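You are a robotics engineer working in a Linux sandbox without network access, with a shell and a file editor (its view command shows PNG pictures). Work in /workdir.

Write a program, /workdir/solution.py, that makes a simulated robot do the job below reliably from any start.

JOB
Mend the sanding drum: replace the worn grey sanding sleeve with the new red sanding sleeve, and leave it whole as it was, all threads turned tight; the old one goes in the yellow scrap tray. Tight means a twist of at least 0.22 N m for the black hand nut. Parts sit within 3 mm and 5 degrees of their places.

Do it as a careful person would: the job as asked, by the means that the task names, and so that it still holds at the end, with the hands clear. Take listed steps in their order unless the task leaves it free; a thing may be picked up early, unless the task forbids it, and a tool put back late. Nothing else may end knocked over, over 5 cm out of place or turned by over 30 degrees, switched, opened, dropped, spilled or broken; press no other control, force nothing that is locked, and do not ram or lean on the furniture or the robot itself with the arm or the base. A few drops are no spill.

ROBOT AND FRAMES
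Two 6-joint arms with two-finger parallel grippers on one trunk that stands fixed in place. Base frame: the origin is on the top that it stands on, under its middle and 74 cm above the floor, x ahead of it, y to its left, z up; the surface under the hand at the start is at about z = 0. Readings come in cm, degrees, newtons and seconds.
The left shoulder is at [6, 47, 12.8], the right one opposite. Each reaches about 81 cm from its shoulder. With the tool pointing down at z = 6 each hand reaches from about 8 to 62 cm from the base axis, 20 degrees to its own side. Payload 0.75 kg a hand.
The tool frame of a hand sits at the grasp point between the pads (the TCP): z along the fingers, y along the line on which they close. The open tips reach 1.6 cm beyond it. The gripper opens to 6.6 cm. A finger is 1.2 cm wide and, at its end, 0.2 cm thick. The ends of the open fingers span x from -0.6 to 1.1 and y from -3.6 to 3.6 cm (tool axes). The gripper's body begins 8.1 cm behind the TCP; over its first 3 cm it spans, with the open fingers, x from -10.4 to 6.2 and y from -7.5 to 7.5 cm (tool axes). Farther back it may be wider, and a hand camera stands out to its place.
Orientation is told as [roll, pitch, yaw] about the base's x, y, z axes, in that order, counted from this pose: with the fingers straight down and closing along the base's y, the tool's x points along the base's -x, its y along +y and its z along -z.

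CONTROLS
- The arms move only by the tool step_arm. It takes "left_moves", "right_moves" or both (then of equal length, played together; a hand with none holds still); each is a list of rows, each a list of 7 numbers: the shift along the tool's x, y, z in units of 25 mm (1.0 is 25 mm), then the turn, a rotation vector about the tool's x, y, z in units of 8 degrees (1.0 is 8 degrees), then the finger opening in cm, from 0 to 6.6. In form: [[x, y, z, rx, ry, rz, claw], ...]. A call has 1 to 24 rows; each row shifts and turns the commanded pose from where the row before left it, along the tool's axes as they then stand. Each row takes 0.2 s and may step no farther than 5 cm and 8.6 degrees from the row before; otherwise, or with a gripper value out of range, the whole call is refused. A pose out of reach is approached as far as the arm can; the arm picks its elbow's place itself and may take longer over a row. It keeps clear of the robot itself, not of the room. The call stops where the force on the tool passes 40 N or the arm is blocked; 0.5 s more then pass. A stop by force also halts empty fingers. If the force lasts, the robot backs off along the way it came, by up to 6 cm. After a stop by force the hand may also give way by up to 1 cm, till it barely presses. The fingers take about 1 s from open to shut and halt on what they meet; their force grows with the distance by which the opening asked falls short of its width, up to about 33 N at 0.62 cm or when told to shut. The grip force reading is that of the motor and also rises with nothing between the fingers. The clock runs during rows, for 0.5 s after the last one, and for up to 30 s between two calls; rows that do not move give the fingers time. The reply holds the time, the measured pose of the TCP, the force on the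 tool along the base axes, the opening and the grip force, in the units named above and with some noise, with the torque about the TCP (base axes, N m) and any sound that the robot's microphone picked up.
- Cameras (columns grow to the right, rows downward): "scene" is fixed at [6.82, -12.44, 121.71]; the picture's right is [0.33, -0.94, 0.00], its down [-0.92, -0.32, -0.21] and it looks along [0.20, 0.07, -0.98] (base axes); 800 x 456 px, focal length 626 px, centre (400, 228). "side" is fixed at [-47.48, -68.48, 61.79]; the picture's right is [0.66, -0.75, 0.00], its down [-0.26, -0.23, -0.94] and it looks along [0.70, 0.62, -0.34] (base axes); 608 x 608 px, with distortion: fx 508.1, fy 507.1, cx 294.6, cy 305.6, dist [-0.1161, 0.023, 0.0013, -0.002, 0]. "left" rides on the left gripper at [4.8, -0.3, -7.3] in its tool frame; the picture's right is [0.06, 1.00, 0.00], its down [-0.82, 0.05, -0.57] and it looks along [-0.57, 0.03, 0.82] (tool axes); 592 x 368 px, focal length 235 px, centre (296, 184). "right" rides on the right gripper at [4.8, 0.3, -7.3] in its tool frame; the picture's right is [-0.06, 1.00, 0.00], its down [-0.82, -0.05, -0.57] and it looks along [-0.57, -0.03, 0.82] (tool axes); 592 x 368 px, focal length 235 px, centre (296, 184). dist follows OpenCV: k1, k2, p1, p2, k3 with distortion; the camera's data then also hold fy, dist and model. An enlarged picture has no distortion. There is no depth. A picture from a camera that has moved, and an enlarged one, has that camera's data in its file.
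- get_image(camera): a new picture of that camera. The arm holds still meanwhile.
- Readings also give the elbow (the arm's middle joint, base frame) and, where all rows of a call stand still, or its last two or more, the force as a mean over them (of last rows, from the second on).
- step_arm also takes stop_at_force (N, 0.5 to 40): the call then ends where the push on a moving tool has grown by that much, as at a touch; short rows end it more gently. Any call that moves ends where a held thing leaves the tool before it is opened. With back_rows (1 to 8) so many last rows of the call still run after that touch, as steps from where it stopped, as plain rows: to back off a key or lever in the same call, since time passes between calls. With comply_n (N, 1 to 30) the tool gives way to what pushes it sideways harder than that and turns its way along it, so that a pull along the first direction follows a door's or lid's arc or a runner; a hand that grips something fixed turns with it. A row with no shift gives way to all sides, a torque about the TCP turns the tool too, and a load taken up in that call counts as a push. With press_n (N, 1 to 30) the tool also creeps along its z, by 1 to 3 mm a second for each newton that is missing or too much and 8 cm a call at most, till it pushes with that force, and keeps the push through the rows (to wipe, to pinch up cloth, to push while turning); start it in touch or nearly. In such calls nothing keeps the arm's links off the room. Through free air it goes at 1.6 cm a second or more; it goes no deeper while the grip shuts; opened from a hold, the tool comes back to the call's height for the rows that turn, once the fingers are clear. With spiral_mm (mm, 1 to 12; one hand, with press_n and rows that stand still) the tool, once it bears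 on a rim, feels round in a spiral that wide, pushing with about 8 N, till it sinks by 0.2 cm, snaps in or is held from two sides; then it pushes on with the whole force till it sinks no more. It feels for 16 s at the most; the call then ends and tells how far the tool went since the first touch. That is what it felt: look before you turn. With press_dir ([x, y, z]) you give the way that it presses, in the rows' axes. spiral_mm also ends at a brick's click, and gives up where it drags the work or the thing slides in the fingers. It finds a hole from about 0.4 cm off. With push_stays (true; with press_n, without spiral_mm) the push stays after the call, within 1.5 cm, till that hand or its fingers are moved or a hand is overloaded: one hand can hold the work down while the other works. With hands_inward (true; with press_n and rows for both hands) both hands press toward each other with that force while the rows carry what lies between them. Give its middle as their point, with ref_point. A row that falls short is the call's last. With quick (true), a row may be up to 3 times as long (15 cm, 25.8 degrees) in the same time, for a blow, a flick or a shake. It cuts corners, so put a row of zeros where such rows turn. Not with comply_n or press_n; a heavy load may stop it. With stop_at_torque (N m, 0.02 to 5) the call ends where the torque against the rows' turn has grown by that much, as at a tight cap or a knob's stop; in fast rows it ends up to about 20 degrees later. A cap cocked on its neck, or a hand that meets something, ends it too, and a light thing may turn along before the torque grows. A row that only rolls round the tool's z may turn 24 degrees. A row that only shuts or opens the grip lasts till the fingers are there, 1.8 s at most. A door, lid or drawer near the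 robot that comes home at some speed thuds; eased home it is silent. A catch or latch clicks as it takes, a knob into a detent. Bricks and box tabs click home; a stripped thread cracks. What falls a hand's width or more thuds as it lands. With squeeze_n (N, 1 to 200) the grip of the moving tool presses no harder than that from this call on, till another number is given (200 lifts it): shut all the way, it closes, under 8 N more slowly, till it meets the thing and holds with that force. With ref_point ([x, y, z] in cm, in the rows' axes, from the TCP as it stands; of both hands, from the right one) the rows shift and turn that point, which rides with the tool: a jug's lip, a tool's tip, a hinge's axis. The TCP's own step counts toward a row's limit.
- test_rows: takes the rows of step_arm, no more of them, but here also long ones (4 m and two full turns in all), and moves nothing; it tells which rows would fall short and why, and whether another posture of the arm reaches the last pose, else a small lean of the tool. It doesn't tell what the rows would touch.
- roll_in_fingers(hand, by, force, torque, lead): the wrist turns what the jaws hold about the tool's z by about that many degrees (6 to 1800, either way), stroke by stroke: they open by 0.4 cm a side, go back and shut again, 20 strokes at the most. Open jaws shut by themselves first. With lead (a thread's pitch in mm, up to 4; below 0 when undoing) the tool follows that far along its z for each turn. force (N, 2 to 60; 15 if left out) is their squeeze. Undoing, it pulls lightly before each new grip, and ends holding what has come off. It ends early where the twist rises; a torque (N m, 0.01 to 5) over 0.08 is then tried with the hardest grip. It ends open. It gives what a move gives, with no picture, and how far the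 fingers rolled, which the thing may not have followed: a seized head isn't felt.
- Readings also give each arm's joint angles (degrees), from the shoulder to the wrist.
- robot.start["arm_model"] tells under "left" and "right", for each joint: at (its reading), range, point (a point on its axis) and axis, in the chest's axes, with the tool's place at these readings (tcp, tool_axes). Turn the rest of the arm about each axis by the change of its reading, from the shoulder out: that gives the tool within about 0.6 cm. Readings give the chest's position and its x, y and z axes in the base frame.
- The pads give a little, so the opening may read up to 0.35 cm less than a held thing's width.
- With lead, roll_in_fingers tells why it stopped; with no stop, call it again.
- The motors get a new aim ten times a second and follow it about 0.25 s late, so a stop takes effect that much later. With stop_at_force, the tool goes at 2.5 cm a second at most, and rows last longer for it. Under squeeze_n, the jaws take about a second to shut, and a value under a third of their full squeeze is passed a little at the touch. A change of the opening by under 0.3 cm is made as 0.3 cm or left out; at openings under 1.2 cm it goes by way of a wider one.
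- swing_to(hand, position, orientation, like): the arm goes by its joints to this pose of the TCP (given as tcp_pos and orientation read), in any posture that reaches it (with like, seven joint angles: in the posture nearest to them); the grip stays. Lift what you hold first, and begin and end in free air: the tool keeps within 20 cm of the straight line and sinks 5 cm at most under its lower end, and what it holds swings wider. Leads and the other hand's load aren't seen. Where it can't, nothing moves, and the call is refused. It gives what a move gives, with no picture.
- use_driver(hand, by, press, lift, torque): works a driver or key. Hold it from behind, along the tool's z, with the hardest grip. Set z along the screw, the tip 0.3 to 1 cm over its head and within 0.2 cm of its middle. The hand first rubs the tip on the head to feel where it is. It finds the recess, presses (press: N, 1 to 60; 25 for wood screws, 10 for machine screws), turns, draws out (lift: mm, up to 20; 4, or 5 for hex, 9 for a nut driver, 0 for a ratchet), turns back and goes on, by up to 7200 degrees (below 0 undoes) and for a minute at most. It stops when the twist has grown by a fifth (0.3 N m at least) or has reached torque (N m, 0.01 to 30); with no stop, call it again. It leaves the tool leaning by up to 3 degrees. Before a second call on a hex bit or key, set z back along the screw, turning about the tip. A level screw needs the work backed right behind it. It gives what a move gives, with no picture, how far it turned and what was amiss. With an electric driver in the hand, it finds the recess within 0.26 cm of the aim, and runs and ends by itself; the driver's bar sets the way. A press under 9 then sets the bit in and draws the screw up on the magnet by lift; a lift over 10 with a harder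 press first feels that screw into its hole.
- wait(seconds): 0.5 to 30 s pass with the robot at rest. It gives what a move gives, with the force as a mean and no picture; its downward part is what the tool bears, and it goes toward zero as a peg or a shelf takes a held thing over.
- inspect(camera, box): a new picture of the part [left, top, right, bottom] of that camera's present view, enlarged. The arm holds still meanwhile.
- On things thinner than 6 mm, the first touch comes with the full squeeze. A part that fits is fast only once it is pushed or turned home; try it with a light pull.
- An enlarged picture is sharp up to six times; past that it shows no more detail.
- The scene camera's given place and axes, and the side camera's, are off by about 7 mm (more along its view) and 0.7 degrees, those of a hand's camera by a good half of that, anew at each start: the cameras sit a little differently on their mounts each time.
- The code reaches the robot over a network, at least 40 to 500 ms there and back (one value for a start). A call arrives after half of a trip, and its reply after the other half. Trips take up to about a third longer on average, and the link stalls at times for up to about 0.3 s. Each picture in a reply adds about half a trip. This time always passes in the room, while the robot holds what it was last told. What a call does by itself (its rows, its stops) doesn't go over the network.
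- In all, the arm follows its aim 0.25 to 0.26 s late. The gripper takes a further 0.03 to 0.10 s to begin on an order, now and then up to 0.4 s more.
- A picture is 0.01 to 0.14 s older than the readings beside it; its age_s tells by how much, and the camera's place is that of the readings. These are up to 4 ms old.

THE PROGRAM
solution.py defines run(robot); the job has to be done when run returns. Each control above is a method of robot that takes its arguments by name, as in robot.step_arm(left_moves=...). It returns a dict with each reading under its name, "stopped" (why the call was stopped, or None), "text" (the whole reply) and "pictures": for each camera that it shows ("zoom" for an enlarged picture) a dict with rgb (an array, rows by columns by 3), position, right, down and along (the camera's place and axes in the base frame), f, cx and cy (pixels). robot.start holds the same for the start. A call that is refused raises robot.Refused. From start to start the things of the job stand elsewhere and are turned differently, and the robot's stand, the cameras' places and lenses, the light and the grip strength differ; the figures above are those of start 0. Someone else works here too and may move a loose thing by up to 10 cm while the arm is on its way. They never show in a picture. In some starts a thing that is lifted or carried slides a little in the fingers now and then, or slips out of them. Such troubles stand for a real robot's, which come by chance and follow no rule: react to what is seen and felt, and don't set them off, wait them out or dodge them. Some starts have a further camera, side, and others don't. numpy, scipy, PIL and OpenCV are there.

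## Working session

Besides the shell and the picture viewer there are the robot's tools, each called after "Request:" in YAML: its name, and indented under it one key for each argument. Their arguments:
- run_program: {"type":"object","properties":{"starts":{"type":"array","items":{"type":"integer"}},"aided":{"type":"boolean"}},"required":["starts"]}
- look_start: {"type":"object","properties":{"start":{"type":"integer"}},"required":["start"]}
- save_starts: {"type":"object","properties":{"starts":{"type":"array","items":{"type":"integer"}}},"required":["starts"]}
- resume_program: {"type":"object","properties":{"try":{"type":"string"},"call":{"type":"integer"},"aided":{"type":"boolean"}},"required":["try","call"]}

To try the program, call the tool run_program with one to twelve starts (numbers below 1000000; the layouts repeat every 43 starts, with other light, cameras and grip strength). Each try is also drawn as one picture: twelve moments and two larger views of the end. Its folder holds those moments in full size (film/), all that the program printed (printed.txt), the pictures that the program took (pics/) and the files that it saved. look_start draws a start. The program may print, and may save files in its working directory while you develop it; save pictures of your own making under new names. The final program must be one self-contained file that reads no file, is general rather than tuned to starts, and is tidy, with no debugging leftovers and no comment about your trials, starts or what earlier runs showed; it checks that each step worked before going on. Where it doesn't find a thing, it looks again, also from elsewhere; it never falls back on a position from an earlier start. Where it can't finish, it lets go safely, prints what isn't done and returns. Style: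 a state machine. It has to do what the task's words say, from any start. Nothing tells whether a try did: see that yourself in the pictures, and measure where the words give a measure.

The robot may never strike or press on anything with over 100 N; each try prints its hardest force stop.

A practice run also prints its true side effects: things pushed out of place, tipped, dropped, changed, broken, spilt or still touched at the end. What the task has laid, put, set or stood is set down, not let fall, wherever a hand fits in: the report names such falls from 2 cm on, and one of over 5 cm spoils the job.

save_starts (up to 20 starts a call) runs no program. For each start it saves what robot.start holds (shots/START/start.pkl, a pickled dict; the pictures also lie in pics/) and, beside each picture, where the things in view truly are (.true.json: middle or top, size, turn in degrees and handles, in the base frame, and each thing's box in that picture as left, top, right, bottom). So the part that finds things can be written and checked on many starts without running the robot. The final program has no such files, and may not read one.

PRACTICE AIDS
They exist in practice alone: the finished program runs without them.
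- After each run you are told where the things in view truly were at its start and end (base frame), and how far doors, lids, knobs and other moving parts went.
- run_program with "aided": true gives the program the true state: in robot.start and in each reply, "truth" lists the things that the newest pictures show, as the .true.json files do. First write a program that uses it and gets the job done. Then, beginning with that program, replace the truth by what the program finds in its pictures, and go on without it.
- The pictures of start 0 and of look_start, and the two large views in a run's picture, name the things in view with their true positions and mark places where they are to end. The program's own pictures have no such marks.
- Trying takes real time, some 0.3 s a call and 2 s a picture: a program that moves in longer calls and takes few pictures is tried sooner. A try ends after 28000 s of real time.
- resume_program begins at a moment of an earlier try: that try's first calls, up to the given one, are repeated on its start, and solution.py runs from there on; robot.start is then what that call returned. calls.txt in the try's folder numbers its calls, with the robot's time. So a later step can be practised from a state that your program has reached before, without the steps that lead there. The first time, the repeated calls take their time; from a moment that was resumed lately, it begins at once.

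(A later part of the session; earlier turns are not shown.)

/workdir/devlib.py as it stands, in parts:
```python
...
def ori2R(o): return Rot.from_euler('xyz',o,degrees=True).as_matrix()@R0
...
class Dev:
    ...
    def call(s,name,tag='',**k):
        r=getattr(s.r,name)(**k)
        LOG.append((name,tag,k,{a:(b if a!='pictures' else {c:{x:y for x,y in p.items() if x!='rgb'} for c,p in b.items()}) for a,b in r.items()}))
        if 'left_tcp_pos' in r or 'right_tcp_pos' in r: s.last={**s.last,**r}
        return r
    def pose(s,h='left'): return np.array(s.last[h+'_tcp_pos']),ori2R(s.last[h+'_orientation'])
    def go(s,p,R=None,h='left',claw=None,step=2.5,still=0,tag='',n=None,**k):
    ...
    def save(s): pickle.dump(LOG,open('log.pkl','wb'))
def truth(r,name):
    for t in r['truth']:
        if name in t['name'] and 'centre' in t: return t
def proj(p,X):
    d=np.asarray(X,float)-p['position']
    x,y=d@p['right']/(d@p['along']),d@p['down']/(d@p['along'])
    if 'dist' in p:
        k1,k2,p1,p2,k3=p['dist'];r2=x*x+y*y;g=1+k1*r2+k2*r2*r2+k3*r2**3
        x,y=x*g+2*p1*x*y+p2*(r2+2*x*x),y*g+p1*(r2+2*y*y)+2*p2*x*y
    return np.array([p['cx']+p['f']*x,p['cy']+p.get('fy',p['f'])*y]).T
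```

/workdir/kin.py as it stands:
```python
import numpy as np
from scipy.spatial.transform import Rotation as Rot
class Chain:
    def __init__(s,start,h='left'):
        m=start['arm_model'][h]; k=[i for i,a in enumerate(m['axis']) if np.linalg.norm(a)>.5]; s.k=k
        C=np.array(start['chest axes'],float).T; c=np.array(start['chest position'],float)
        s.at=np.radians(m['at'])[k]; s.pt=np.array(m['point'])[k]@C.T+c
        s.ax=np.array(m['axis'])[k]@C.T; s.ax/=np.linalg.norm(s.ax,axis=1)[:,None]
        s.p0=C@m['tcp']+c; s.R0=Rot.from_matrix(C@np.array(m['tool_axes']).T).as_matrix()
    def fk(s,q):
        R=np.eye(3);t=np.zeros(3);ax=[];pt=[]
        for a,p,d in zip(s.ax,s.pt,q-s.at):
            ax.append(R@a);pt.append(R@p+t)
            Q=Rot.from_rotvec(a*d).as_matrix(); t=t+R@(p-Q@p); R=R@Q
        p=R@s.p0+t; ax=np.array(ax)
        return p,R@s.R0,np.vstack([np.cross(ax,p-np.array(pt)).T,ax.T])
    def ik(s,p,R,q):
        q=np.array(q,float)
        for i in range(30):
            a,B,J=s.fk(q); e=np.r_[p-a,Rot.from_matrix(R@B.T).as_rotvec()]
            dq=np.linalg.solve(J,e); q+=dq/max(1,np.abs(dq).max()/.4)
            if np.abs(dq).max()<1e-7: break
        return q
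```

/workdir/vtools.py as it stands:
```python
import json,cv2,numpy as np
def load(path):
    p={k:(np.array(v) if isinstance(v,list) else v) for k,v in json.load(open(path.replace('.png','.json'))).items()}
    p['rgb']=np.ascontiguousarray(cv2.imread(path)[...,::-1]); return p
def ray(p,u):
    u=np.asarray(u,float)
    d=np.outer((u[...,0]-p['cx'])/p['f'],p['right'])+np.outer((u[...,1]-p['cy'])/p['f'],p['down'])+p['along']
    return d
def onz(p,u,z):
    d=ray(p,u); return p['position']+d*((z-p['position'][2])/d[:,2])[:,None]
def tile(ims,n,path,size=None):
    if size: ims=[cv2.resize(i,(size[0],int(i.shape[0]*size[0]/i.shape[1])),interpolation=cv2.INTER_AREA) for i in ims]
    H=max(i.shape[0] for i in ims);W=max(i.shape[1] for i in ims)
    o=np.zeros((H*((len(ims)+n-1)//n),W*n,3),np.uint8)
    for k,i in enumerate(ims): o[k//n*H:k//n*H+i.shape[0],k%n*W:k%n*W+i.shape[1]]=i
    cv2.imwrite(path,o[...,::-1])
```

Request:
run_program:
  starts: [1]
  aided: true

```text
start 1: the program ran to its end; ended at 142 s after 158 calls; force stops 0; side effects: none; picture: runs/005_start1/film.png
truly, at the start (base frame, cm): new red sanding sleeve middle [35.7, 0.3, 3.8], turned 174.0 degrees; aluminium drum flange middle [35.8, 14.7, 12.7], turned -90.0 degrees; black hand nut middle [35.8, 14.7, 15.0], turned -90.0 degrees; worn grey sanding sleeve middle [35.8, 14.7, 8.4], turned -90.0 degrees; yellow scrap tray top [21.9, 24.4, 0.4], turned -83.0 degrees; yellow scrap tray middle [21.9, 24.4, 1.8], turned -83.0 degrees; leaflet middle [59.2, -44.8, 13.3], turned -90.0 degrees; leaflet middle [57.2, 18.1, 13.3], turned -90.0 degrees; cork backing block middle [26.8, -21.8, 1.5], turned -90.0 degrees; turned cherry bowl middle [39.8, -16.3, 2.8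], turned -90.0 degrees
truly, at the end (base frame, cm): new red sanding sleeve middle [35.7, 0.3, 3.8], turned 174.0 degrees; aluminium drum flange middle [35.8, 14.7, 12.7], turned -90.0 degrees; black hand nut middle [35.8, 14.7, 15.0], turned -90.0 degrees; worn grey sanding sleeve middle [35.8, 14.7, 8.4], turned -90.0 degrees; yellow scrap tray top [21.9, 24.4, 0.4], turned -83.0 degrees; leaflet middle [57.2, 18.1, 13.3], turned -90.0 degrees; yellow scrap tray middle [21.9, 24.4, 1.8], turned -83.0 degrees; turned cherry bowl middle [39.8, -16.3, 2.8], turned -90.0 degrees; leaflet middle [59.2, -44.8, 13.3], turned -90.0 degrees; cork backing block middle [26.8, -21.8, 1.5], turned -90.0 degrees
.8 0.1 0.1] F[-0.7, 1.3, 0.0] M[0.07, 0.15, -0.02] w6.59 g0.0 
141 j4 t126.0 cmd[35.85 14.65 22.  ] err[-0.03  0.02 -0.27] oe[0.9 0.3 0.1] F[-2.8, 2.8, -0.5] M[0.24, 0.08, 0.0] w6.59 g0.1 
142 j4 t126.9 cmd[35.89 14.6  22.  ] err[-0.02  0.   -0.27] oe[0.8 0.2 0.1] F[0.8, 1.2, 0.3] M[0.16, 0.18, -0.04] w6.59 g0.0 
143 j4 t127.8 cmd[35.94 14.55 22.  ] err[-0.03  0.01 -0.27] oe[0.8 0.2 0.1] F[-0.8, 1.0, 0.0] M[0.1, 0.18, 0.03] w6.59 g0.1 
144 j4 t128.7 cmd[35.99 14.5  22.  ] err[-0.07  0.06 -0.27] oe[0.9 0.3 0.1] F[-3.8, 3.9, -1.3] M[0.03, 0.15, 0.01] w6.59 g0.1 
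145 j4 t129.6 cmd[36.04 14.44 22.  ] err[ 0.02 -0.01 -0.28] oe[0.7 0.1 0.1] F[1.2, -0.8, 1.5] M[0.07, 0.2, 0.0] w6.59 g0.0 
146 j4 t130.4 cmd[36.08 14.39 22.  ] err[-0.02  0.04 -0.28] oe[0.9 0.2 0.1] F[-1.8, 3.0, -1.3] M[0.06, 0.16, -0.03] w6.59 g0.0 
147 j4 t131.3 cmd[36.13 14.34 22.01] err[ 0.05 -0.02 -0.28] oe[0.7 0.  0.1] F[1.5, -1.1, 1.6] M[0.06, 0.23, -0.04] w6.59 g0.0 
148 j4 t132.2 cmd[36.18 14.29 22.01] err[ 0.02 -0.   -0.28] oe[0.8 0.1 0.1] F[-0.2, 1.3, -0.3] M[0.14, 0.23, -0.05] w6.59 g0.1 
149 j4 t133.1 cmd[36.18 14.29 22.01] err[ 0.02 -0.   -0.29] oe[0.8 0.1 0.1] F[-1.2, 1.4, 0.2] M[0.11, 0.19, -0.03] w6.59 g0.0 
150 j4 t134.0 cmd[36.18 14.29 22.01] err[ 0.02 -0.01 -0.29] oe[0.8 0.1 0.1] F[-1.1, 1.8, 0.8] M[0.08, 0.22, -0.01] w6.59 g0.0 
151 j4 t134.8 cmd[36.18 14.29 22.01] err[ 0.03 -0.02 -0.29] oe[0.8 0.1 0.1] F[-1.3, 1.8, 1.2] M[0.09, 0.19, -0.04] w6.59 g0.0 
152 j4 t135.7 cmd[36.13 14.34 22.01] err[ 0.08 -0.07 -0.3 ] oe[ 0.6 -0.   0.1] F[1.2, -0.3, 0.5] M[-0.01, 0.1, -0.02] w6.59 g0.0 
153 j4 t136.6 cmd[36.08 14.39 22.  ] err[ 0.13 -0.12 -0.3 ] oe[ 0.5 -0.2  0.1] F[2.2, -3.6, 2.2] M[0.1, 0.15, 0.04] w6.59 g0.0 
154 j4 t137.5 cmd[36.04 14.44 22.  ] err[ 0.11 -0.1  -0.3 ] oe[ 0.6 -0.2  0.1] F[-1.7, 2.0, -1.5] M[-0.06, -0.21, 0.01] w6.59 g0.1 
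155 j4 t138.4 cmd[35.99 14.5  22.  ] err[ 0.16 -0.16 -0.31] oe[ 0.4 -0.2  0.1] F[1.3, -2.4, 0.8] M[-0.04, -0.1, -0.01] w6.59 g0.1 
156 j4 t139.2 cmd[35.94 14.55 22.  ] err[ 0.13 -0.15 -0.3 ] oe[ 0.4 -0.3  0.1] F[-2.0, 1.9, -1.5] M[-0.1, -0.19, -0.04] w6.59 g0.0 
157 j4 t140.1 cmd[35.89 14.6  22.  ] err[ 0.12 -0.13 -0.29] oe[ 0.5 -0.2  0.1] F[-0.2, 0.4, -0.1] M[-0.09, -0.17, 0.01] w6.59 g0.2 
158 j4 t141.0 cmd[35.85 14.65 22.  ] err[ 0.09 -0.12 -0.3 ] oe[ 0.6 -0.1  0.1] F[-2.0, 1.1, -1.8] M[-0.11, -0.19, 0.0] w6.59 g0.0 
159 j4 t141.9 cmd[35.8 14.7 22. ] err[ 0.14 -0.16 -0.3 ] oe[ 0.4 -0.3  0.1] F[0.8, -0.3, -1.5] M[-0.07, -0.15, 0.01] w6.59 g0.0
```

```bash
cd /workdir; python3 -c "import matplotlib; print(matplotlib.__version__)"; cat > an2.py <<'E'
import pickle,sys,cv2
from kin import *; from devlib import *
st=pickle.load(open('shots/1/start.pkl','rb')); ch=Chain(st)
L=pickle.load(open('runs/005_start1/log.pkl','rb'))
p=np.array(st['left_tcp_pos']);R=ori2R(st['left_orientation'])
np.set_printoptions(precision=2,suppress=True,linewidth=250)
out={}
for name,tag,k,r in L:
    for row in k['left_moves']:
        p=p+R@np.array(row[:3])*2.5; R=R@Rot.from_rotvec(np.array(row[3:6])*8,degrees=True).as_matrix()
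    q=np.radians(r['left_joint angles'])[ch.k]
    qm=ch.ik(np.array(r['left_tcp_pos']),ori2R(r['left_orientation']),q); qc=ch.ik(p,R,q)
    J=ch.fk(qm)[2].copy(); J[:3]/=100
    tau=J.T@np.r_[r['left_ft_force'],r['left_moment']]
    out.setdefault(tag,[]).append(np.r_[np.degrees(qm),np.degrees(qc),tau])
print(np.array(out['hold'])[:,6:12]-np.array(out['hold'])[:,:6])
for j in [0,1,2,4]:
    a=np.array(out[f'j{j}']); print('joint',j); z=a[0,6+j]-.2
    for v in (a[:,6+j]-z,a[:,j]-z,a[:,12+j]): print(' '.join(f'{x:5.2f}' for x in v))
    print('others range',np.ptp(a[:,:6],axis=0))
E
python3 an2.py
```

```text
[[-0.32 -1.74  0.07  0.42 -0.15 -0.29]
 [-0.33 -1.64 -0.06  0.42 -0.02 -0.3 ]
 [-0.33 -1.6  -0.11  0.42 -0.01 -0.3 ]
 [-0.33 -1.61 -0.05  0.42 -0.07 -0.3 ]]
joint 0
 0.20  0.40  0.60  0.80  1.00  1.20  1.40  1.60  1.60  1.60  1.60  1.40  1.20  1.00  0.80  0.60  0.40  0.20 -0.00 -0.20 -0.40 -0.60 -0.80 -1.00 -1.20 -1.40 -1.60 -1.60 -1.60 -1.60 -1.40 -1.20 -1.00 -0.80 -0.60 -0.40 -0.20 -0.00
 0.33  0.57  0.70  0.97  1.15  1.24  1.31  1.65  1.67  1.67  1.68  1.68  1.54  1.27  1.03  0.85  0.61  0.44  0.35  0.15 -0.06 -0.17 -0.36 -0.59 -0.75 -0.95 -1.19 -1.21 -1.22 -1.24 -1.24 -1.22 -0.95 -0.74 -0.50 -0.35 -0.03  0.10
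 0.11 -0.22 -0.30 -0.05 -0.19  0.25 -0.25 -0.36 -0.25  0.19 -0.09 -0.08  0.62  0.19  0.21  0.37 -0.09  0.20  0.15  0.23  0.32  0.18  0.09  0.17  0.22  0.31  0.18  0.23 -0.25  0.28 -0.27  0.28  0.34 -0.21 -0.23 -0.51 -0.47 -0.23
others range [2.92 0.54 0.52 0.21 0.38 0.55]
joint 1
 0.20  0.40  0.60  0.80  1.00  1.20  1.40  1.60  1.60  1.60  1.60  1.40  1.20  1.00  0.80  0.60  0.40  0.20  0.00 -0.20 -0.40 -0.60 -0.80 -1.00 -1.20 -1.40 -1.60 -1.60 -1.60 -1.60 -1.40 -1.20 -1.00 -0.80 -0.60 -0.40 -0.20  0.00
 1.00  1.05  1.03  1.03  1.05  1.09  1.05  1.47  1.55  1.56  1.56  1.53  1.56  1.59  1.60  1.52  1.54  1.50  1.52  1.43  1.49  1.34  1.24  1.04  0.80  0.41  0.31  0.31  0.25  0.22  0.14  0.19  0.18  0.18  0.12  0.15  0.15  0.12
-1.28  0.20 -0.32  0.48 -0.68  0.07 -1.24 -0.12  0.35  0.10  0.05  0.14 -1.19 -0.72  1.27  1.50  0.56  0.52 -0.04  1.02  0.78  0.40  1.53  0.02 -0.17 -0.63 -0.18 -0.03  0.22  0.04 -0.04  1.15 -0.03 -0.47 -0.18  0.39  0.09  0.32
others range [0.11 1.48 0.38 0.31 0.58 0.13]
joint 2
 0.20  0.40  0.60  0.80  1.00  1.20  1.40  1.60  1.60  1.60  1.60  1.40  1.20  1.00  0.80  0.60  0.40  0.20  0.00 -0.20 -0.40 -0.60 -0.80 -1.00 -1.20 -1.40 -1.60 -1.60 -1.60 -1.60 -1.40 -1.20 -1.00 -0.80 -0.60 -0.40 -0.20  0.00
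-0.08  0.35  0.63  0.58  1.07  1.03  1.30  1.53  1.49  1.53  1.57  1.51  1.12  0.96  0.91  0.65  0.48  0.26  0.19  0.11 -0.34 -0.41 -0.37 -0.52 -0.65 -1.00 -1.13 -1.10 -1.17 -1.12 -1.24 -1.26 -1.22 -1.26 -1.20 -1.00 -0.72 -0.42
-0.28 -2.06 -0.31 -2.21 -2.04 -1.90 -1.85 -2.20 -0.30 -0.48  0.37  2.60  3.53  1.29  1.87  3.14  3.54  2.77  1.35  3.37  3.80  1.11  2.26  2.99  3.12  3.54  2.15  2.06  2.11  1.81  1.51  0.71  1.16 -1.59 -2.19 -2.19 -1.91 -2.14
others range [0.08 0.33 2.83 0.2  0.68 0.13]
joint 4
 0.20  0.40  0.60  0.80  1.00  1.20  1.40  1.60  1.60  1.60  1.60  1.40  1.20  1.00  0.80  0.60  0.40  0.20  0.00 -0.20 -0.40 -0.60 -0.80 -1.00 -1.20 -1.40 -1.60 -1.60 -1.60 -1.60 -1.40 -1.20 -1.00 -0.80 -0.60 -0.40 -0.20  0.00
 0.03  0.13  0.87  0.99  0.99  1.08  1.00  1.12  1.07  1.14  1.34  1.45  1.47  1.38  1.38  1.15  0.93  0.35  0.34  0.34  0.02 -0.19 -0.19 -0.69 -0.69 -1.18 -1.28 -1.30 -1.30 -1.28 -1.30 -1.32 -1.00 -1.03 -0.83 -0.49 -0.20 -0.21
-0.70 -1.25  1.83  1.11 -0.21 -0.43 -1.30 -1.10 -0.98 -0.76 -0.58  0.78  0.93  0.14  1.09  0.44  1.06 -0.52  0.44  1.02  0.31  0.45  1.21 -0.09  0.84 -0.17  0.48  0.58  0.62  0.63 -0.15 -0.66  0.34 -0.63  0.35 -0.10  0.22 -0.31
others range [0.07 0.16 0.23 0.18 2.79 0.07]Traceback (most recent call last):
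  File "<string>", line 1, in <module>
    import matplotlib; print(matplotlib.__version__)
    ^^^^^^^^^^^^^^^^^
ModuleNotFoundError: No module named 'matplotlib'
```

```bash
cd /workdir; cat >> devlib.py <<'E'
def campic(d,h='left'):
    p,R=d.pose(h); s=1 if h=='left' else -1
    return dict(position=p+R@[4.8,-.3*s,-7.3],right=R@[.06*s,1,0],down=R@[-.82,.05*s,-.57],along=R@[-.57,.03*s,.82],f=234.8,cx=296,cy=184)
def zoomat(d,X,zoom,h='left',tag=''):
    u=proj(campic(d,h),X); w,hh=592/zoom,368/zoom
    l=int(np.clip(u[0]-w/2,0,592-w)); t=int(np.clip(u[1]-hh/2,0,368-hh))
    return d.call('inspect',tag,camera=h,box=[l,t,int(l+w),int(t+hh)])
E
cat > e3.py <<'E'
def run(robot):
    d=Dev(robot); D=np.array(truth(robot.start,'nut')['centre']); D[2]=0
    d.go(D+[0,0,29],ori2R([0,0,-45]),tag='above')
    for off,o in [([0,0,24],[0,0,-45]),([0,0,20.5],[0,0,-45]),([0,0,24],[0,0,-45]),([-2,2,24],[0,0,-45]),([0,0,24],[0,0,-45]),([0,0,24],[0,0,0]),([0,0,24],[0,0,45]),([0,0,24],[0,0,-45]),([0,0,24],[0,0,-90]),([0,0,24],[0,0,-135]),([2,-2,24],[8,8,-45]),([-4,4,22],[8,8,-45]),([-10,10,20],[0,0,-45]),([-12,-8,20],[0,0,35]),([3,-14,20],[0,0,95])]:
        d.go(D+off,ori2R(o),tag='v',still=3)
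        zoomat(d,D+[0,0,10],2.3,tag='pic')
    d.save()
E
cat devlib.py kin.py e3.py > solution.py
```

```text
(no output)
```

Request:
run_program:
  starts: [1,6,9,17]
  aided: true

```text
start 1: the program ran to its end; ended at 42 s after 31 calls; force stops 0; side effects: none; picture: runs/006_start1/film.png
truly, at the start (base frame, cm): new red sanding sleeve middle [35.7, 0.3, 3.8], turned 174.0 degrees; aluminium drum flange middle [35.8, 14.7, 12.7], turned -90.0 degrees; black hand nut middle [35.8, 14.7, 15.0], turned -90.0 degrees; worn grey sanding sleeve middle [35.8, 14.7, 8.4], turned -90.0 degrees; yellow scrap tray top [21.9, 24.4, 0.4], turned -83.0 degrees; yellow scrap tray middle [21.9, 24.4, 1.8], turned -83.0 degrees; leaflet middle [59.2, -44.8, 13.3], turned -90.0 degrees; leaflet middle [57.2, 18.1, 13.3], turned -90.0 degrees; cork backing block middle [26.8, -21.8, 1.5], turned -90.0 degrees; turned cherry bowl middle [39.8, -16.3, 2.8], turned -90.0 degrees
truly, at the end (base frame, cm): new red sanding sleeve middle [35.7, 0.3, 3.8], turned 174.0 degrees; aluminium drum flange middle [35.8, 14.7, 12.7], turned -90.0 degrees; black hand nut middle [35.8, 14.7, 15.0], turned -90.0 degrees; worn grey sanding sleeve middle [35.8, 14.7, 8.4], turned -90.0 degrees; yellow scrap tray top [21.9, 24.4, 0.4], turned -83.0 degrees; turned cherry bowl middle [39.8, -16.3, 2.8], turned -90.0 degrees; leaflet middle [57.2, 18.1, 13.3], turned -90.0 degrees; cork backing block middle [26.8, -21.8, 1.5], turned -90.0 degrees; yellow scrap tray middle [21.9, 24.4, 1.8], turned -83.0 degrees; leaflet middle [59.2, -44.8, 13.3], turned -90.0 degrees
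2 above t2.7 cmd[35.8 14.7 29. ] err[-0.23  0.23 -0.07] oe[ 0.3 -0.3  0.5] F[-9.0, 9.8, -9.5] M[-0.18, -0.08, -0.03] w6.59 g0.1 
3 v t4.3 cmd[35.8 14.7 24. ] err[ 0.19 -0.25 -1.26] oe[1.6 0.8 0.1] F[10.1, -10.4, 5.2] M[0.2, 0.13, 0.04] w6.59 g0.1 
5 v t6.3 cmd[35.8 14.7 20.5] err[ 0.13 -0.21 -1.19] oe[1.6 0.8 0.1] F[9.2, -10.6, 4.4] M[0.23, 0.11, -0.02] w6.59 g0.1 
7 v t8.2 cmd[35.8 14.7 24. ] err[ 0.04 -0.07 -1.26] oe[1.5 0.8 0.1] F[-2.5, 2.6, -6.0] M[-0.11, -0.21, 0.02] w6.59 g0.1 
9 v t10.2 cmd[33.8 16.7 24. ] err[ 0.33 -0.16 -1.02] oe[1.4 0.7 0.1] F[8.8, -8.7, 4.6] M[0.22, 0.07, 0.02] w6.59 g0.0 
11 v t12.1 cmd[35.8 14.7 24. ] err[-0.1   0.03 -0.23] oe[ 0.4 -0.1  0.1] F[-8.9, 9.7, -7.0] M[-0.14, -0.18, 0.02] w6.59 g0.0 
13 v t14.9 cmd[35.8 14.7 24. ] err[-0.05  0.   -0.18] oe[ 0.7 -0.2  0.1] F[-1.0, 3.2, 0.0] M[0.1, 0.16, -0.02] w6.59 g0.1 
15 v t17.7 cmd[35.8 14.7 24. ] err[-0.02 -0.06 -0.18] oe[ 0.6 -0.3 -0.4] F[-3.0, 4.2, -1.4] M[-0.14, -0.04, -0.03] w6.59 g0.0 
17 v t21.7 cmd[35.8 14.7 24. ] err[-0.04 -0.01 -0.14] oe[ 0.6 -0.1  0.2] F[-7.2, 7.6, -5.9] M[-0.12, -0.17, 0.03] w6.59 g0.2 
19 v t24.4 cmd[35.8 14.7 24. ] err[ 0.03 -0.06 -0.15] oe[ 0.5 -0.2  0.3] F[-0.8, 0.7, 0.4] M[-0.02, -0.08, 0.05] w6.59 g0.1 
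21 v t27.1 cmd[35.8 14.7 24. ] err[ 0.06 -0.07 -0.17] oe[ 0.5 -0.4  0.1] F[3.4, -2.5, 3.7] M[0.08, 0.22, 0.04] w6.59 g0.1 
23 v t31.1 cmd[37.8 12.7 24. ] err[ 0.06  0.04 -0.1 ] oe[ 0.3 -0.4 -0.3] F[-12.0, 14.4, -8.2] M[-0.2, -0.13, -0.08] w6.59 g0.1 
25 v t33.4 cmd[31.8 18.7 22. ] err[ 0.34 -0.17 -0.93] oe[ 1.5  0.3 -0.1] F[7.6, -10.7, 4.5] M[0.21, 0.05, 0.03] w6.59 g0.0 
27 v t35.9 cmd[25.8 24.7 20. ] err[ 0.13 -0.13 -0.43] oe[ 1.   0.3 -0. ] F[5.9, -7.4, 3.3] M[0.24, 0.1, 0.01] w6.59 g0.1 
29 v t39.6 cmd[23.8  6.7 20. ] err[ 0.    0.09 -0.35] oe[ 0.6 -0.3 -0.2] F[-4.2, 11.1, -4.5] M[-0.24, -0.03, -0.04] w6.59 g0.0 
31 v t42.0 cmd[38.8  0.7 20. ] err[-2.98  1.11 -0.25] oe[  0.5  -0.2 -12.1] F[-5.9, 8.5, -3.1] M[-0.13, -0.02, -0.06] w6.59 g0.2

start 6: the program ran to its end; ended at 45 s after 31 calls; force stops 0; side effects: none; picture: runs/006_start6/film.png
truly, at the start (base frame, cm): new red sanding sleeve middle [38.1, -1.7, 3.8], turned 43.0 degrees; aluminium drum flange middle [30.8, 14.7, 12.7], turned -90.0 degrees; black hand nut middle [30.8, 14.7, 15.0], turned -90.0 degrees; worn grey sanding sleeve middle [30.8, 14.7, 8.4], turned -90.0 degrees; yellow scrap tray top [18.7, 30.8, 0.4], turned -67.0 degrees; leaflet middle [54.2, -44.8, 13.3], turned -90.0 degrees; yellow scrap tray middle [18.7, 30.8, 1.8], turned -67.0 degrees; leaflet middle [51.3, 33.9, 13.3], turned -82.0 degrees; cork backing block middle [21.8, -21.8, 1.5], turned -90.0 degrees; turned cherry bowl middle [34.8, -16.3, 2.8], turned -90.0 degrees
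truly, at the end (base frame, cm): new red sanding sleeve middle [38.1, -1.7, 3.8], turned 43.0 degrees; aluminium drum flange middle [30.8, 14.7, 12.7], turned -90.0 degrees; black hand nut middle [30.8, 14.7, 15.0], turned -90.0 degrees; worn grey sanding sleeve middle [30.8, 14.7, 8.4], turned -90.0 degrees; yellow scrap tray top [18.7, 30.8, 0.4], turned -67.0 degrees; turned cherry bowl middle [34.8, -16.3, 2.8], turned -90.0 degrees; cork backing block middle [21.8, -21.8, 1.5], turned -90.0 degrees; leaflet middle [54.2, -44.8, 13.3], turned -90.0 degrees; yellow scrap tray middle [18.7, 30.8, 1.8], turned -67.0 degrees; leaflet middle [51.3, 33.9, 13.3], turned -82.0 degrees
2 above t2.7 cmd[30.8 14.7 29. ] err[-0.01  0.34 -0.11] oe[0.4 0.1 0.2] F[-5.2, 7.2, -5.9] M[0.25, 0.15, 0.0] w6.61 g0.0 
3 v t4.4 cmd[30.8 14.7 24. ] err[ 0.29 -0.19 -0.85] oe[ 1.2  0.6 -0. ] F[6.7, -7.6, 3.9] M[0.18, 0.23, -0.03] w6.61 g0.1 
5 v t6.5 cmd[30.8 14.7 20.5] err[ 0.19 -0.09 -1.  ] oe[ 1.3  0.7 -0.1] F[6.5, -8.5, 2.0] M[0.21, 0.25, 0.01] w6.61 g0.0 
7 v t8.6 cmd[30.8 14.7 24. ] err[ 0.14 -0.01 -1.28] oe[ 1.6  0.8 -0. ] F[0.8, 0.4, -4.5] M[-0.23, -0.12, 0.0] w6.61 g0.1 
9 v t10.7 cmd[28.8 16.7 24. ] err[ 0.26 -0.26 -1.03] oe[ 1.4  0.7 -0. ] F[6.6, -8.4, 3.6] M[0.19, 0.22, 0.0] w6.61 g0.0 
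11 v t12.7 cmd[30.8 14.7 24. ] err[-0.09  0.06  0.03] oe[ 0.1 -0.2  0. ] F[-6.6, 7.1, -5.6] M[-0.24, -0.1, 0.01] w6.61 g0.0 
13 v t15.6 cmd[30.8 14.7 24. ] err[0.03 0.08 0.01] oe[ 0.3 -0.1 -0.3] F[-0.2, -0.2, 2.4] M[0.18, 0.18, -0.02] w6.61 g0.0 
15 v t18.5 cmd[30.8 14.7 24. ] err[ 0.06 -0.01 -0.03] oe[ 0.4 -0.2 -0.3] F[-3.9, 3.9, -2.7] M[-0.26, -0.06, -0.04] w6.61 g0.0 
17 v t22.8 cmd[30.8 14.7 24. ] err[ 0.01  0.01 -0.07] oe[ 0.4 -0.  -0. ] F[-3.1, 3.0, -0.6] M[0.1, 0.05, 0.01] w6.61 g0.2 
19 v t25.6 cmd[30.8 14.7 24. ] err[-0.03 -0.08 -0.14] oe[0.2 0.  0.2] F[1.6, -3.4, 3.5] M[0.3, 0.05, 0.07] w6.61 g0.1 
21 v t28.5 cmd[30.8 14.7 24. ] err[ 0.05  0.01 -0.18] oe[ 0.4 -0.1  0.3] F[2.0, -2.8, 3.3] M[0.23, 0.14, 0.03] w6.61 g0.2 
23 v t32.6 cmd[32.8 12.7 24. ] err[-0.05 -0.04  0.04] oe[-0.  -0.4 -0.1] F[-6.7, 10.1, -5.7] M[-0.22, -0.13, -0.08] w6.61 g0.0 
25 v t35.1 cmd[26.8 18.7 22. ] err[ 0.07 -0.41 -0.89] oe[1.3 0.5 0. ] F[4.8, -8.6, 2.1] M[0.18, 0.05, 0.0] w6.61 g0.0 
27 v t37.6 cmd[20.8 24.7 20. ] err[ 0.1  -0.12 -0.44] oe[ 1.3  0.2 -0.1] F[5.0, -6.1, 2.4] M[0.26, 0.07, -0.03] w6.61 g0.0 
29 v t41.4 cmd[18.8  6.7 20. ] err[ 0.21  0.14 -0.12] oe[ 0.1 -0.3 -0. ] F[-2.4, 8.5, -4.3] M[-0.26, -0.1, -0.03] w6.61 g0.2 
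31 v t44.8 cmd[33.8  0.7 20. ] err[ 0.29 -0.09  0.13] oe[-0.2 -0.3 -0.2] F[-2.5, 3.1, -0.1] M[-0.22, -0.06, -0.03] w6.61 g0.0

start 9: the program ran to its end; ended at 39 s after 31 calls; force stops 0; side effects: none; picture: runs/006_start9/film.png
truly, at the start (base frame, cm): new red sanding sleeve middle [17.8, 7.1, 3.8], turned -16.0 degrees; aluminium drum flange middle [40.8, 14.7, 12.7], turned -90.0 degrees; black hand nut middle [40.8, 14.7, 15.0], turned -90.0 degrees; worn grey sanding sleeve middle [40.8, 14.7, 8.4], turned -90.0 degrees; yellow scrap tray top [39.2, 32.0, 0.4], turned -92.0 degrees; yellow scrap tray middle [39.2, 32.0, 1.8], turned -92.0 degrees; cork backing block middle [31.8, -21.8, 1.5], turned -90.0 degrees; leaflet middle [59.5, 21.5, 13.3], turned -88.0 degrees; leaflet middle [64.2, -44.8, 13.3], turned -90.0 degrees
truly, at the end (base frame, cm): new red sanding sleeve middle [17.8, 7.1, 3.8], turned -16.0 degrees; aluminium drum flange middle [40.8, 14.7, 12.7], turned -90.0 degrees; black hand nut middle [40.8, 14.7, 15.0], turned -90.0 degrees; worn grey sanding sleeve middle [40.8, 14.7, 8.4], turned -90.0 degrees; yellow scrap tray top [39.2, 32.0, 0.4], turned -92.0 degrees; turned cherry bowl middle [44.8, -16.3, 2.8], turned -90.0 degrees; leaflet middle [59.5, 21.5, 13.3], turned -88.0 degrees; cork backing block middle [31.8, -21.8, 1.5], turned -90.0 degrees; yellow scrap tray middle [39.2, 32.0, 1.8], turned -92.0 degrees; leaflet middle [64.2, -44.8, 13.3], turned -90.0 degrees
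2 above t2.4 cmd[40.8 14.7 29. ] err[ 0.09  0.08 -0.03] oe[0.3 0.  0.4] F[-10.3, 10.8, -9.7] M[-0.15, -0.08, -0.03] w6.59 g0.1 
3 v t4.0 cmd[40.8 14.7 24. ] err[ 0.43 -0.3  -1.43] oe[1.4 1.1 0.1] F[12.1, -11.5, 6.0] M[0.1, 0.13, -0.01] w6.59 g0.0 
5 v t5.8 cmd[40.8 14.7 20.5] err[ 0.33 -0.23 -1.27] oe[ 1.4  1.1 -0. ] F[11.4, -10.4, 4.0] M[0.15, 0.17, 0.02] w6.59 g0.1 
7 v t7.6 cmd[40.8 14.7 24. ] err[ 0.1   0.04 -0.53] oe[0.8 0.5 0.1] F[-7.1, 5.8, -5.8] M[-0.16, -0.18, 0.0] w6.59 g0.0 
9 v t9.4 cmd[38.8 16.7 24. ] err[ 0.31 -0.3  -1.08] oe[ 1.3  1.  -0.1] F[10.0, -10.0, 5.3] M[0.13, 0.15, 0.02] w6.59 g0.1 
11 v t11.2 cmd[40.8 14.7 24. ] err[-0.03  0.11  0.04] oe[ 0.3 -0.1 -0.1] F[-10.6, 8.7, -7.1] M[-0.17, -0.16, -0.02] w6.59 g0.0 
13 v t13.8 cmd[40.8 14.7 24. ] err[0.04 0.01 0.03] oe[ 0.1 -0.1 -0.4] F[-0.9, 2.7, 0.1] M[0.14, 0.14, -0.02] w6.59 g0.0 
15 v t16.3 cmd[40.8 14.7 24. ] err[ 0.04 -0.02  0.  ] oe[ 0.1 -0.1 -0.1] F[3.0, -2.3, 4.0] M[0.18, 0.12, 0.02] w6.59 g0.1 
17 v t20.1 cmd[40.8 14.7 24. ] err[ 0.04 -0.01  0.01] oe[ 0.1 -0.1  0.4] F[-7.5, 7.6, -4.7] M[-0.17, -0.1, 0.01] w6.59 g0.0 
19 v t22.7 cmd[40.8 14.7 24. ] err[ 0.1  -0.05 -0.02] oe[ 0.1 -0.2  0.3] F[4.1, -3.7, 5.2] M[0.18, 0.13, 0.04] w6.59 g0.1 
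21 v t25.3 cmd[40.8 14.7 24. ] err[ 0.04  0.02 -0.03] oe[0.3 0.  0.1] F[-3.1, 2.3, -0.3] M[0.12, 0.1, 0.03] w6.59 g0.0 
23 v t28.3 cmd[42.8 12.7 24. ] err[ 0.61 -0.32 -0.44] oe[ -2.4  -0.8 -11.7] F[-0.1, 2.5, -5.5] M[-2.42, -2.69, -0.56] w6.59 g0.0 
25 v t30.5 cmd[36.8 18.7 22. ] err[ 1.    1.03 -0.99] oe[ -0.1   2.2 -11.2] F[8.8, -9.9, 4.3] M[0.19, 0.12, 0.04] w6.59 g0.1 
27 v t32.7 cmd[30.8 24.7 20. ] err[ 2.17  2.14 -0.58] oe[ -0.5   2.  -11.1] F[6.9, -5.8, 2.9] M[0.16, 0.14, 0.04] w6.59 g0.0 
29 v t36.3 cmd[28.8  6.7 20. ] err[-1.48  3.29  0.31] oe[ -0.9   0.6 -11.2] F[-4.4, 8.4, -3.6] M[-0.21, -0.03, -0.01] w6.59 g0.0 
31 v t38.7 cmd[43.8  0.7 20. ] err[-6.29  2.4   0.08] oe[ -0.8   0.8 -25.9] F[-4.6, 5.7, -1.3] M[-0.15, -0.15, 0.04] w6.59 g0.1

start 17: the program ran to its end; ended at 40 s after 31 calls; force stops 0; side effects: none; picture: runs/006_start17/film.png
truly, at the start (base frame, cm): new red sanding sleeve middle [13.9, 10.4, 3.8], turned 15.0 degrees; aluminium drum flange middle [30.8, 19.7, 12.7], turned -90.0 degrees; black hand nut middle [30.8, 19.7, 15.0], turned -90.0 degrees; worn grey sanding sleeve middle [30.8, 19.7, 8.4], turned -90.0 degrees; yellow scrap tray top [22.7, 34.9, 0.4], turned -69.0 degrees; yellow scrap tray middle [22.7, 34.9, 1.8], turned -69.0 degrees; leaflet middle [54.2, -39.8, 13.3], turned -90.0 degrees; leaflet middle [50.5, 22.7, 13.3], turned -94.0 degrees; cork backing block middle [21.8, -16.8, 1.5], turned -90.0 degrees
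truly, at the end (base frame, cm): new red sanding sleeve middle [13.9, 10.4, 3.8], turned 15.0 degrees; aluminium drum flange middle [30.8, 19.7, 12.7], turned -90.0 degrees; black hand nut middle [30.8, 19.7, 15.0], turned -90.0 degrees; worn grey sanding sleeve middle [30.8, 19.7, 8.4], turned -90.0 degrees; yellow scrap tray top [22.7, 34.9, 0.4], turned -69.0 degrees; turned cherry bowl middle [34.8, -11.3, 2.8], turned -90.0 degrees; leaflet middle [50.5, 22.7, 13.3], turned -94.0 degrees; cork backing block middle [21.8, -16.8, 1.5], turned -90.0 degrees; leaflet middle [54.2, -39.8, 13.3], turned -90.0 degrees; yellow scrap tray middle [22.7, 34.9, 1.8], turned -69.0 degrees
2 above t2.6 cmd[30.8 19.7 29. ] err[-0.13  0.42 -0.08] oe[ 0.3 -0.1  0.4] F[-5.7, 6.5, -6.5] M[-0.16, -0.15, 0.03] w6.6 g0.1 
3 v t4.2 cmd[30.8 19.7 24. ] err[ 0.05  0.07 -0.54] oe[1.1 0.6 0.2] F[5.2, -6.5, 3.4] M[0.2, 0.16, 0.0] w6.6 g0.1 
5 v t6.0 cmd[30.8 19.7 20.5] err[ 0.08  0.05 -0.23] oe[0.8 0.4 0.2] F[4.6, -4.3, 3.1] M[0.2, 0.15, 0.01] w6.6 g0.2 
7 v t7.7 cmd[30.8 19.7 24. ] err[ 0.02  0.08 -0.76] oe[1.1 0.6 0.1] F[-1.7, 2.4, -5.2] M[-0.18, -0.16, -0.01] w6.6 g0.0 
9 v t9.4 cmd[28.8 21.7 24. ] err[ 0.36 -0.22 -0.83] oe[ 1.4  0.8 -0. ] F[6.2, -7.6, 3.8] M[0.15, 0.14, -0.03] w6.6 g0.0 
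11 v t11.2 cmd[30.8 19.7 24. ] err[-0.14  0.15 -0.06] oe[ 0.3 -0.1 -0. ] F[-6.2, 6.0, -5.1] M[-0.19, -0.16, 0.01] w6.6 g0.1 
13 v t13.7 cmd[30.8 19.7 24. ] err[-0.11  0.13 -0.04] oe[ 0.3 -0.2 -0.2] F[-3.4, 4.4, -1.7] M[-0.07, -0.05, -0.03] w6.6 g0.1 
15 v t16.2 cmd[30.8 19.7 24. ] err[-0.09  0.12 -0.02] oe[ 0.3 -0.1 -0.4] F[-4.9, 5.6, -3.9] M[-0.14, -0.06, -0.05] w6.6 g0.0 
17 v t20.0 cmd[30.8 19.7 24. ] err[-0.03  0.1   0.  ] oe[ 0.4 -0.4  0.2] F[-4.3, 5.2, -3.2] M[-0.07, 0.0, 0.01] w6.6 g0.0 
19 v t22.5 cmd[30.8 19.7 24. ] err[-0.04  0.08 -0.01] oe[ 0.4 -0.3  0.2] F[-0.3, 1.6, 0.2] M[0.02, 0.01, 0.03] w6.6 g0.1 
21 v t25.0 cmd[30.8 19.7 24. ] err[-0.04  0.07 -0.02] oe[ 0.4 -0.3  0.2] F[-3.3, 3.5, -0.7] M[0.03, 0.02, 0.01] w6.6 g0.1 
23 v t28.8 cmd[32.8 17.7 24. ] err[-0.05  0.12 -0.1 ] oe[ 0.2 -0.4 -0.2] F[-6.1, 9.1, -5.1] M[-0.22, -0.13, -0.02] w6.6 g0.0 
25 v t30.9 cmd[26.8 23.7 22. ] err[ 0.2  -0.23 -0.67] oe[ 1.4  0.3 -0. ] F[7.0, -7.8, 3.1] M[0.19, 0.1, -0.04] w6.6 g0.1 
27 v t33.0 cmd[20.8 29.7 20. ] err[ 0.   -0.24 -0.22] oe[ 1.2  0.2 -0.2] F[4.4, -7.0, 3.1] M[0.23, 0.11, 0.05] w6.6 g0.0 
29 v t36.6 cmd[18.8 11.7 20. ] err[-0.02  0.34 -0.13] oe[ 0.5 -0.6  0. ] F[-2.3, 8.9, -2.9] M[0.16, 0.07, 0.0] w6.6 g0.1 
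31 v t39.5 cmd[33.8  5.7 20. ] err[-0.16  0.13 -0.14] oe[ 0.7 -0.1 -0.5] F[-3.6, 5.5, -1.1] M[0.25, 0.08, 0.02] w6.6 g0.2
```

```bash
cd /workdir; python3 -c "
from vtools import *; import glob,pickle
ims=[]
for s in (6,17):
    f=sorted(glob.glob(f'runs/006_start{s}/pics/*zoom.png'))
    ims+=[load(f[i])['rgb'] for i in (0,1,5,10,12,14)]
tile(ims,3,'viz/a.png')
L=pickle.load(open('runs/006_start9/log.pkl','rb'))
for n,t,k,r in L:
    if n=='step_arm' and r['t'] in (28.3,38.7): print([l for l in r['text'].split('\n') if not l.startswith(('right','chest'))], r['stopped'])
"

```

```text
['t: 28.3', 'left_tcp_pos: [43.41, 12.38, 23.56]', 'left_orientation: [7.1, 5.6, -56.8]', 'left_ft_force: [-0.1, 2.5, -5.5]', 'left_moment: [-2.42, -2.69, -0.56]', 'left_grip_width: 6.59', 'left_gripper_force: 0.0', 'left_joint angles: [45.9, 47.9, 0.0, 12.5, -9.6, 123.4, -16.4]', 'left_elbow: [24.29, 28.08, 28.49]', 'left hand out of reach, approached as far as the arm can: row 11 (row 11: joint 5 at its end (1 is at the shoulder); short by 0.4 cm and 4.0 degrees)', "left joints allow a turn about the tool's z of: [160.0, -190.0]"] None
['t: 38.7', 'left_tcp_pos: [37.51, 3.1, 20.08]', 'left_orientation: [0.7, 0.9, 69.1]', 'left_ft_force: [-4.6, 5.7, -1.3]', 'left_moment: [-0.15, -0.15, 0.04]', 'left_grip_width: 6.59', 'left_gripper_force: 0.1', 'left_joint angles: [53.9, 50.2, 0.0, 15.0, 1.3, 115.0, 123.5]', 'left_elbow: [21.79, 25.3, 27.4]', 'left hand out of reach, approached as far as the arm can: row 7 (row 7: the arm is stretched; short by 2.0 cm and 7.0 degrees)', "left joints allow a turn about the tool's z of: [290.0, -50.0]"] None
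```

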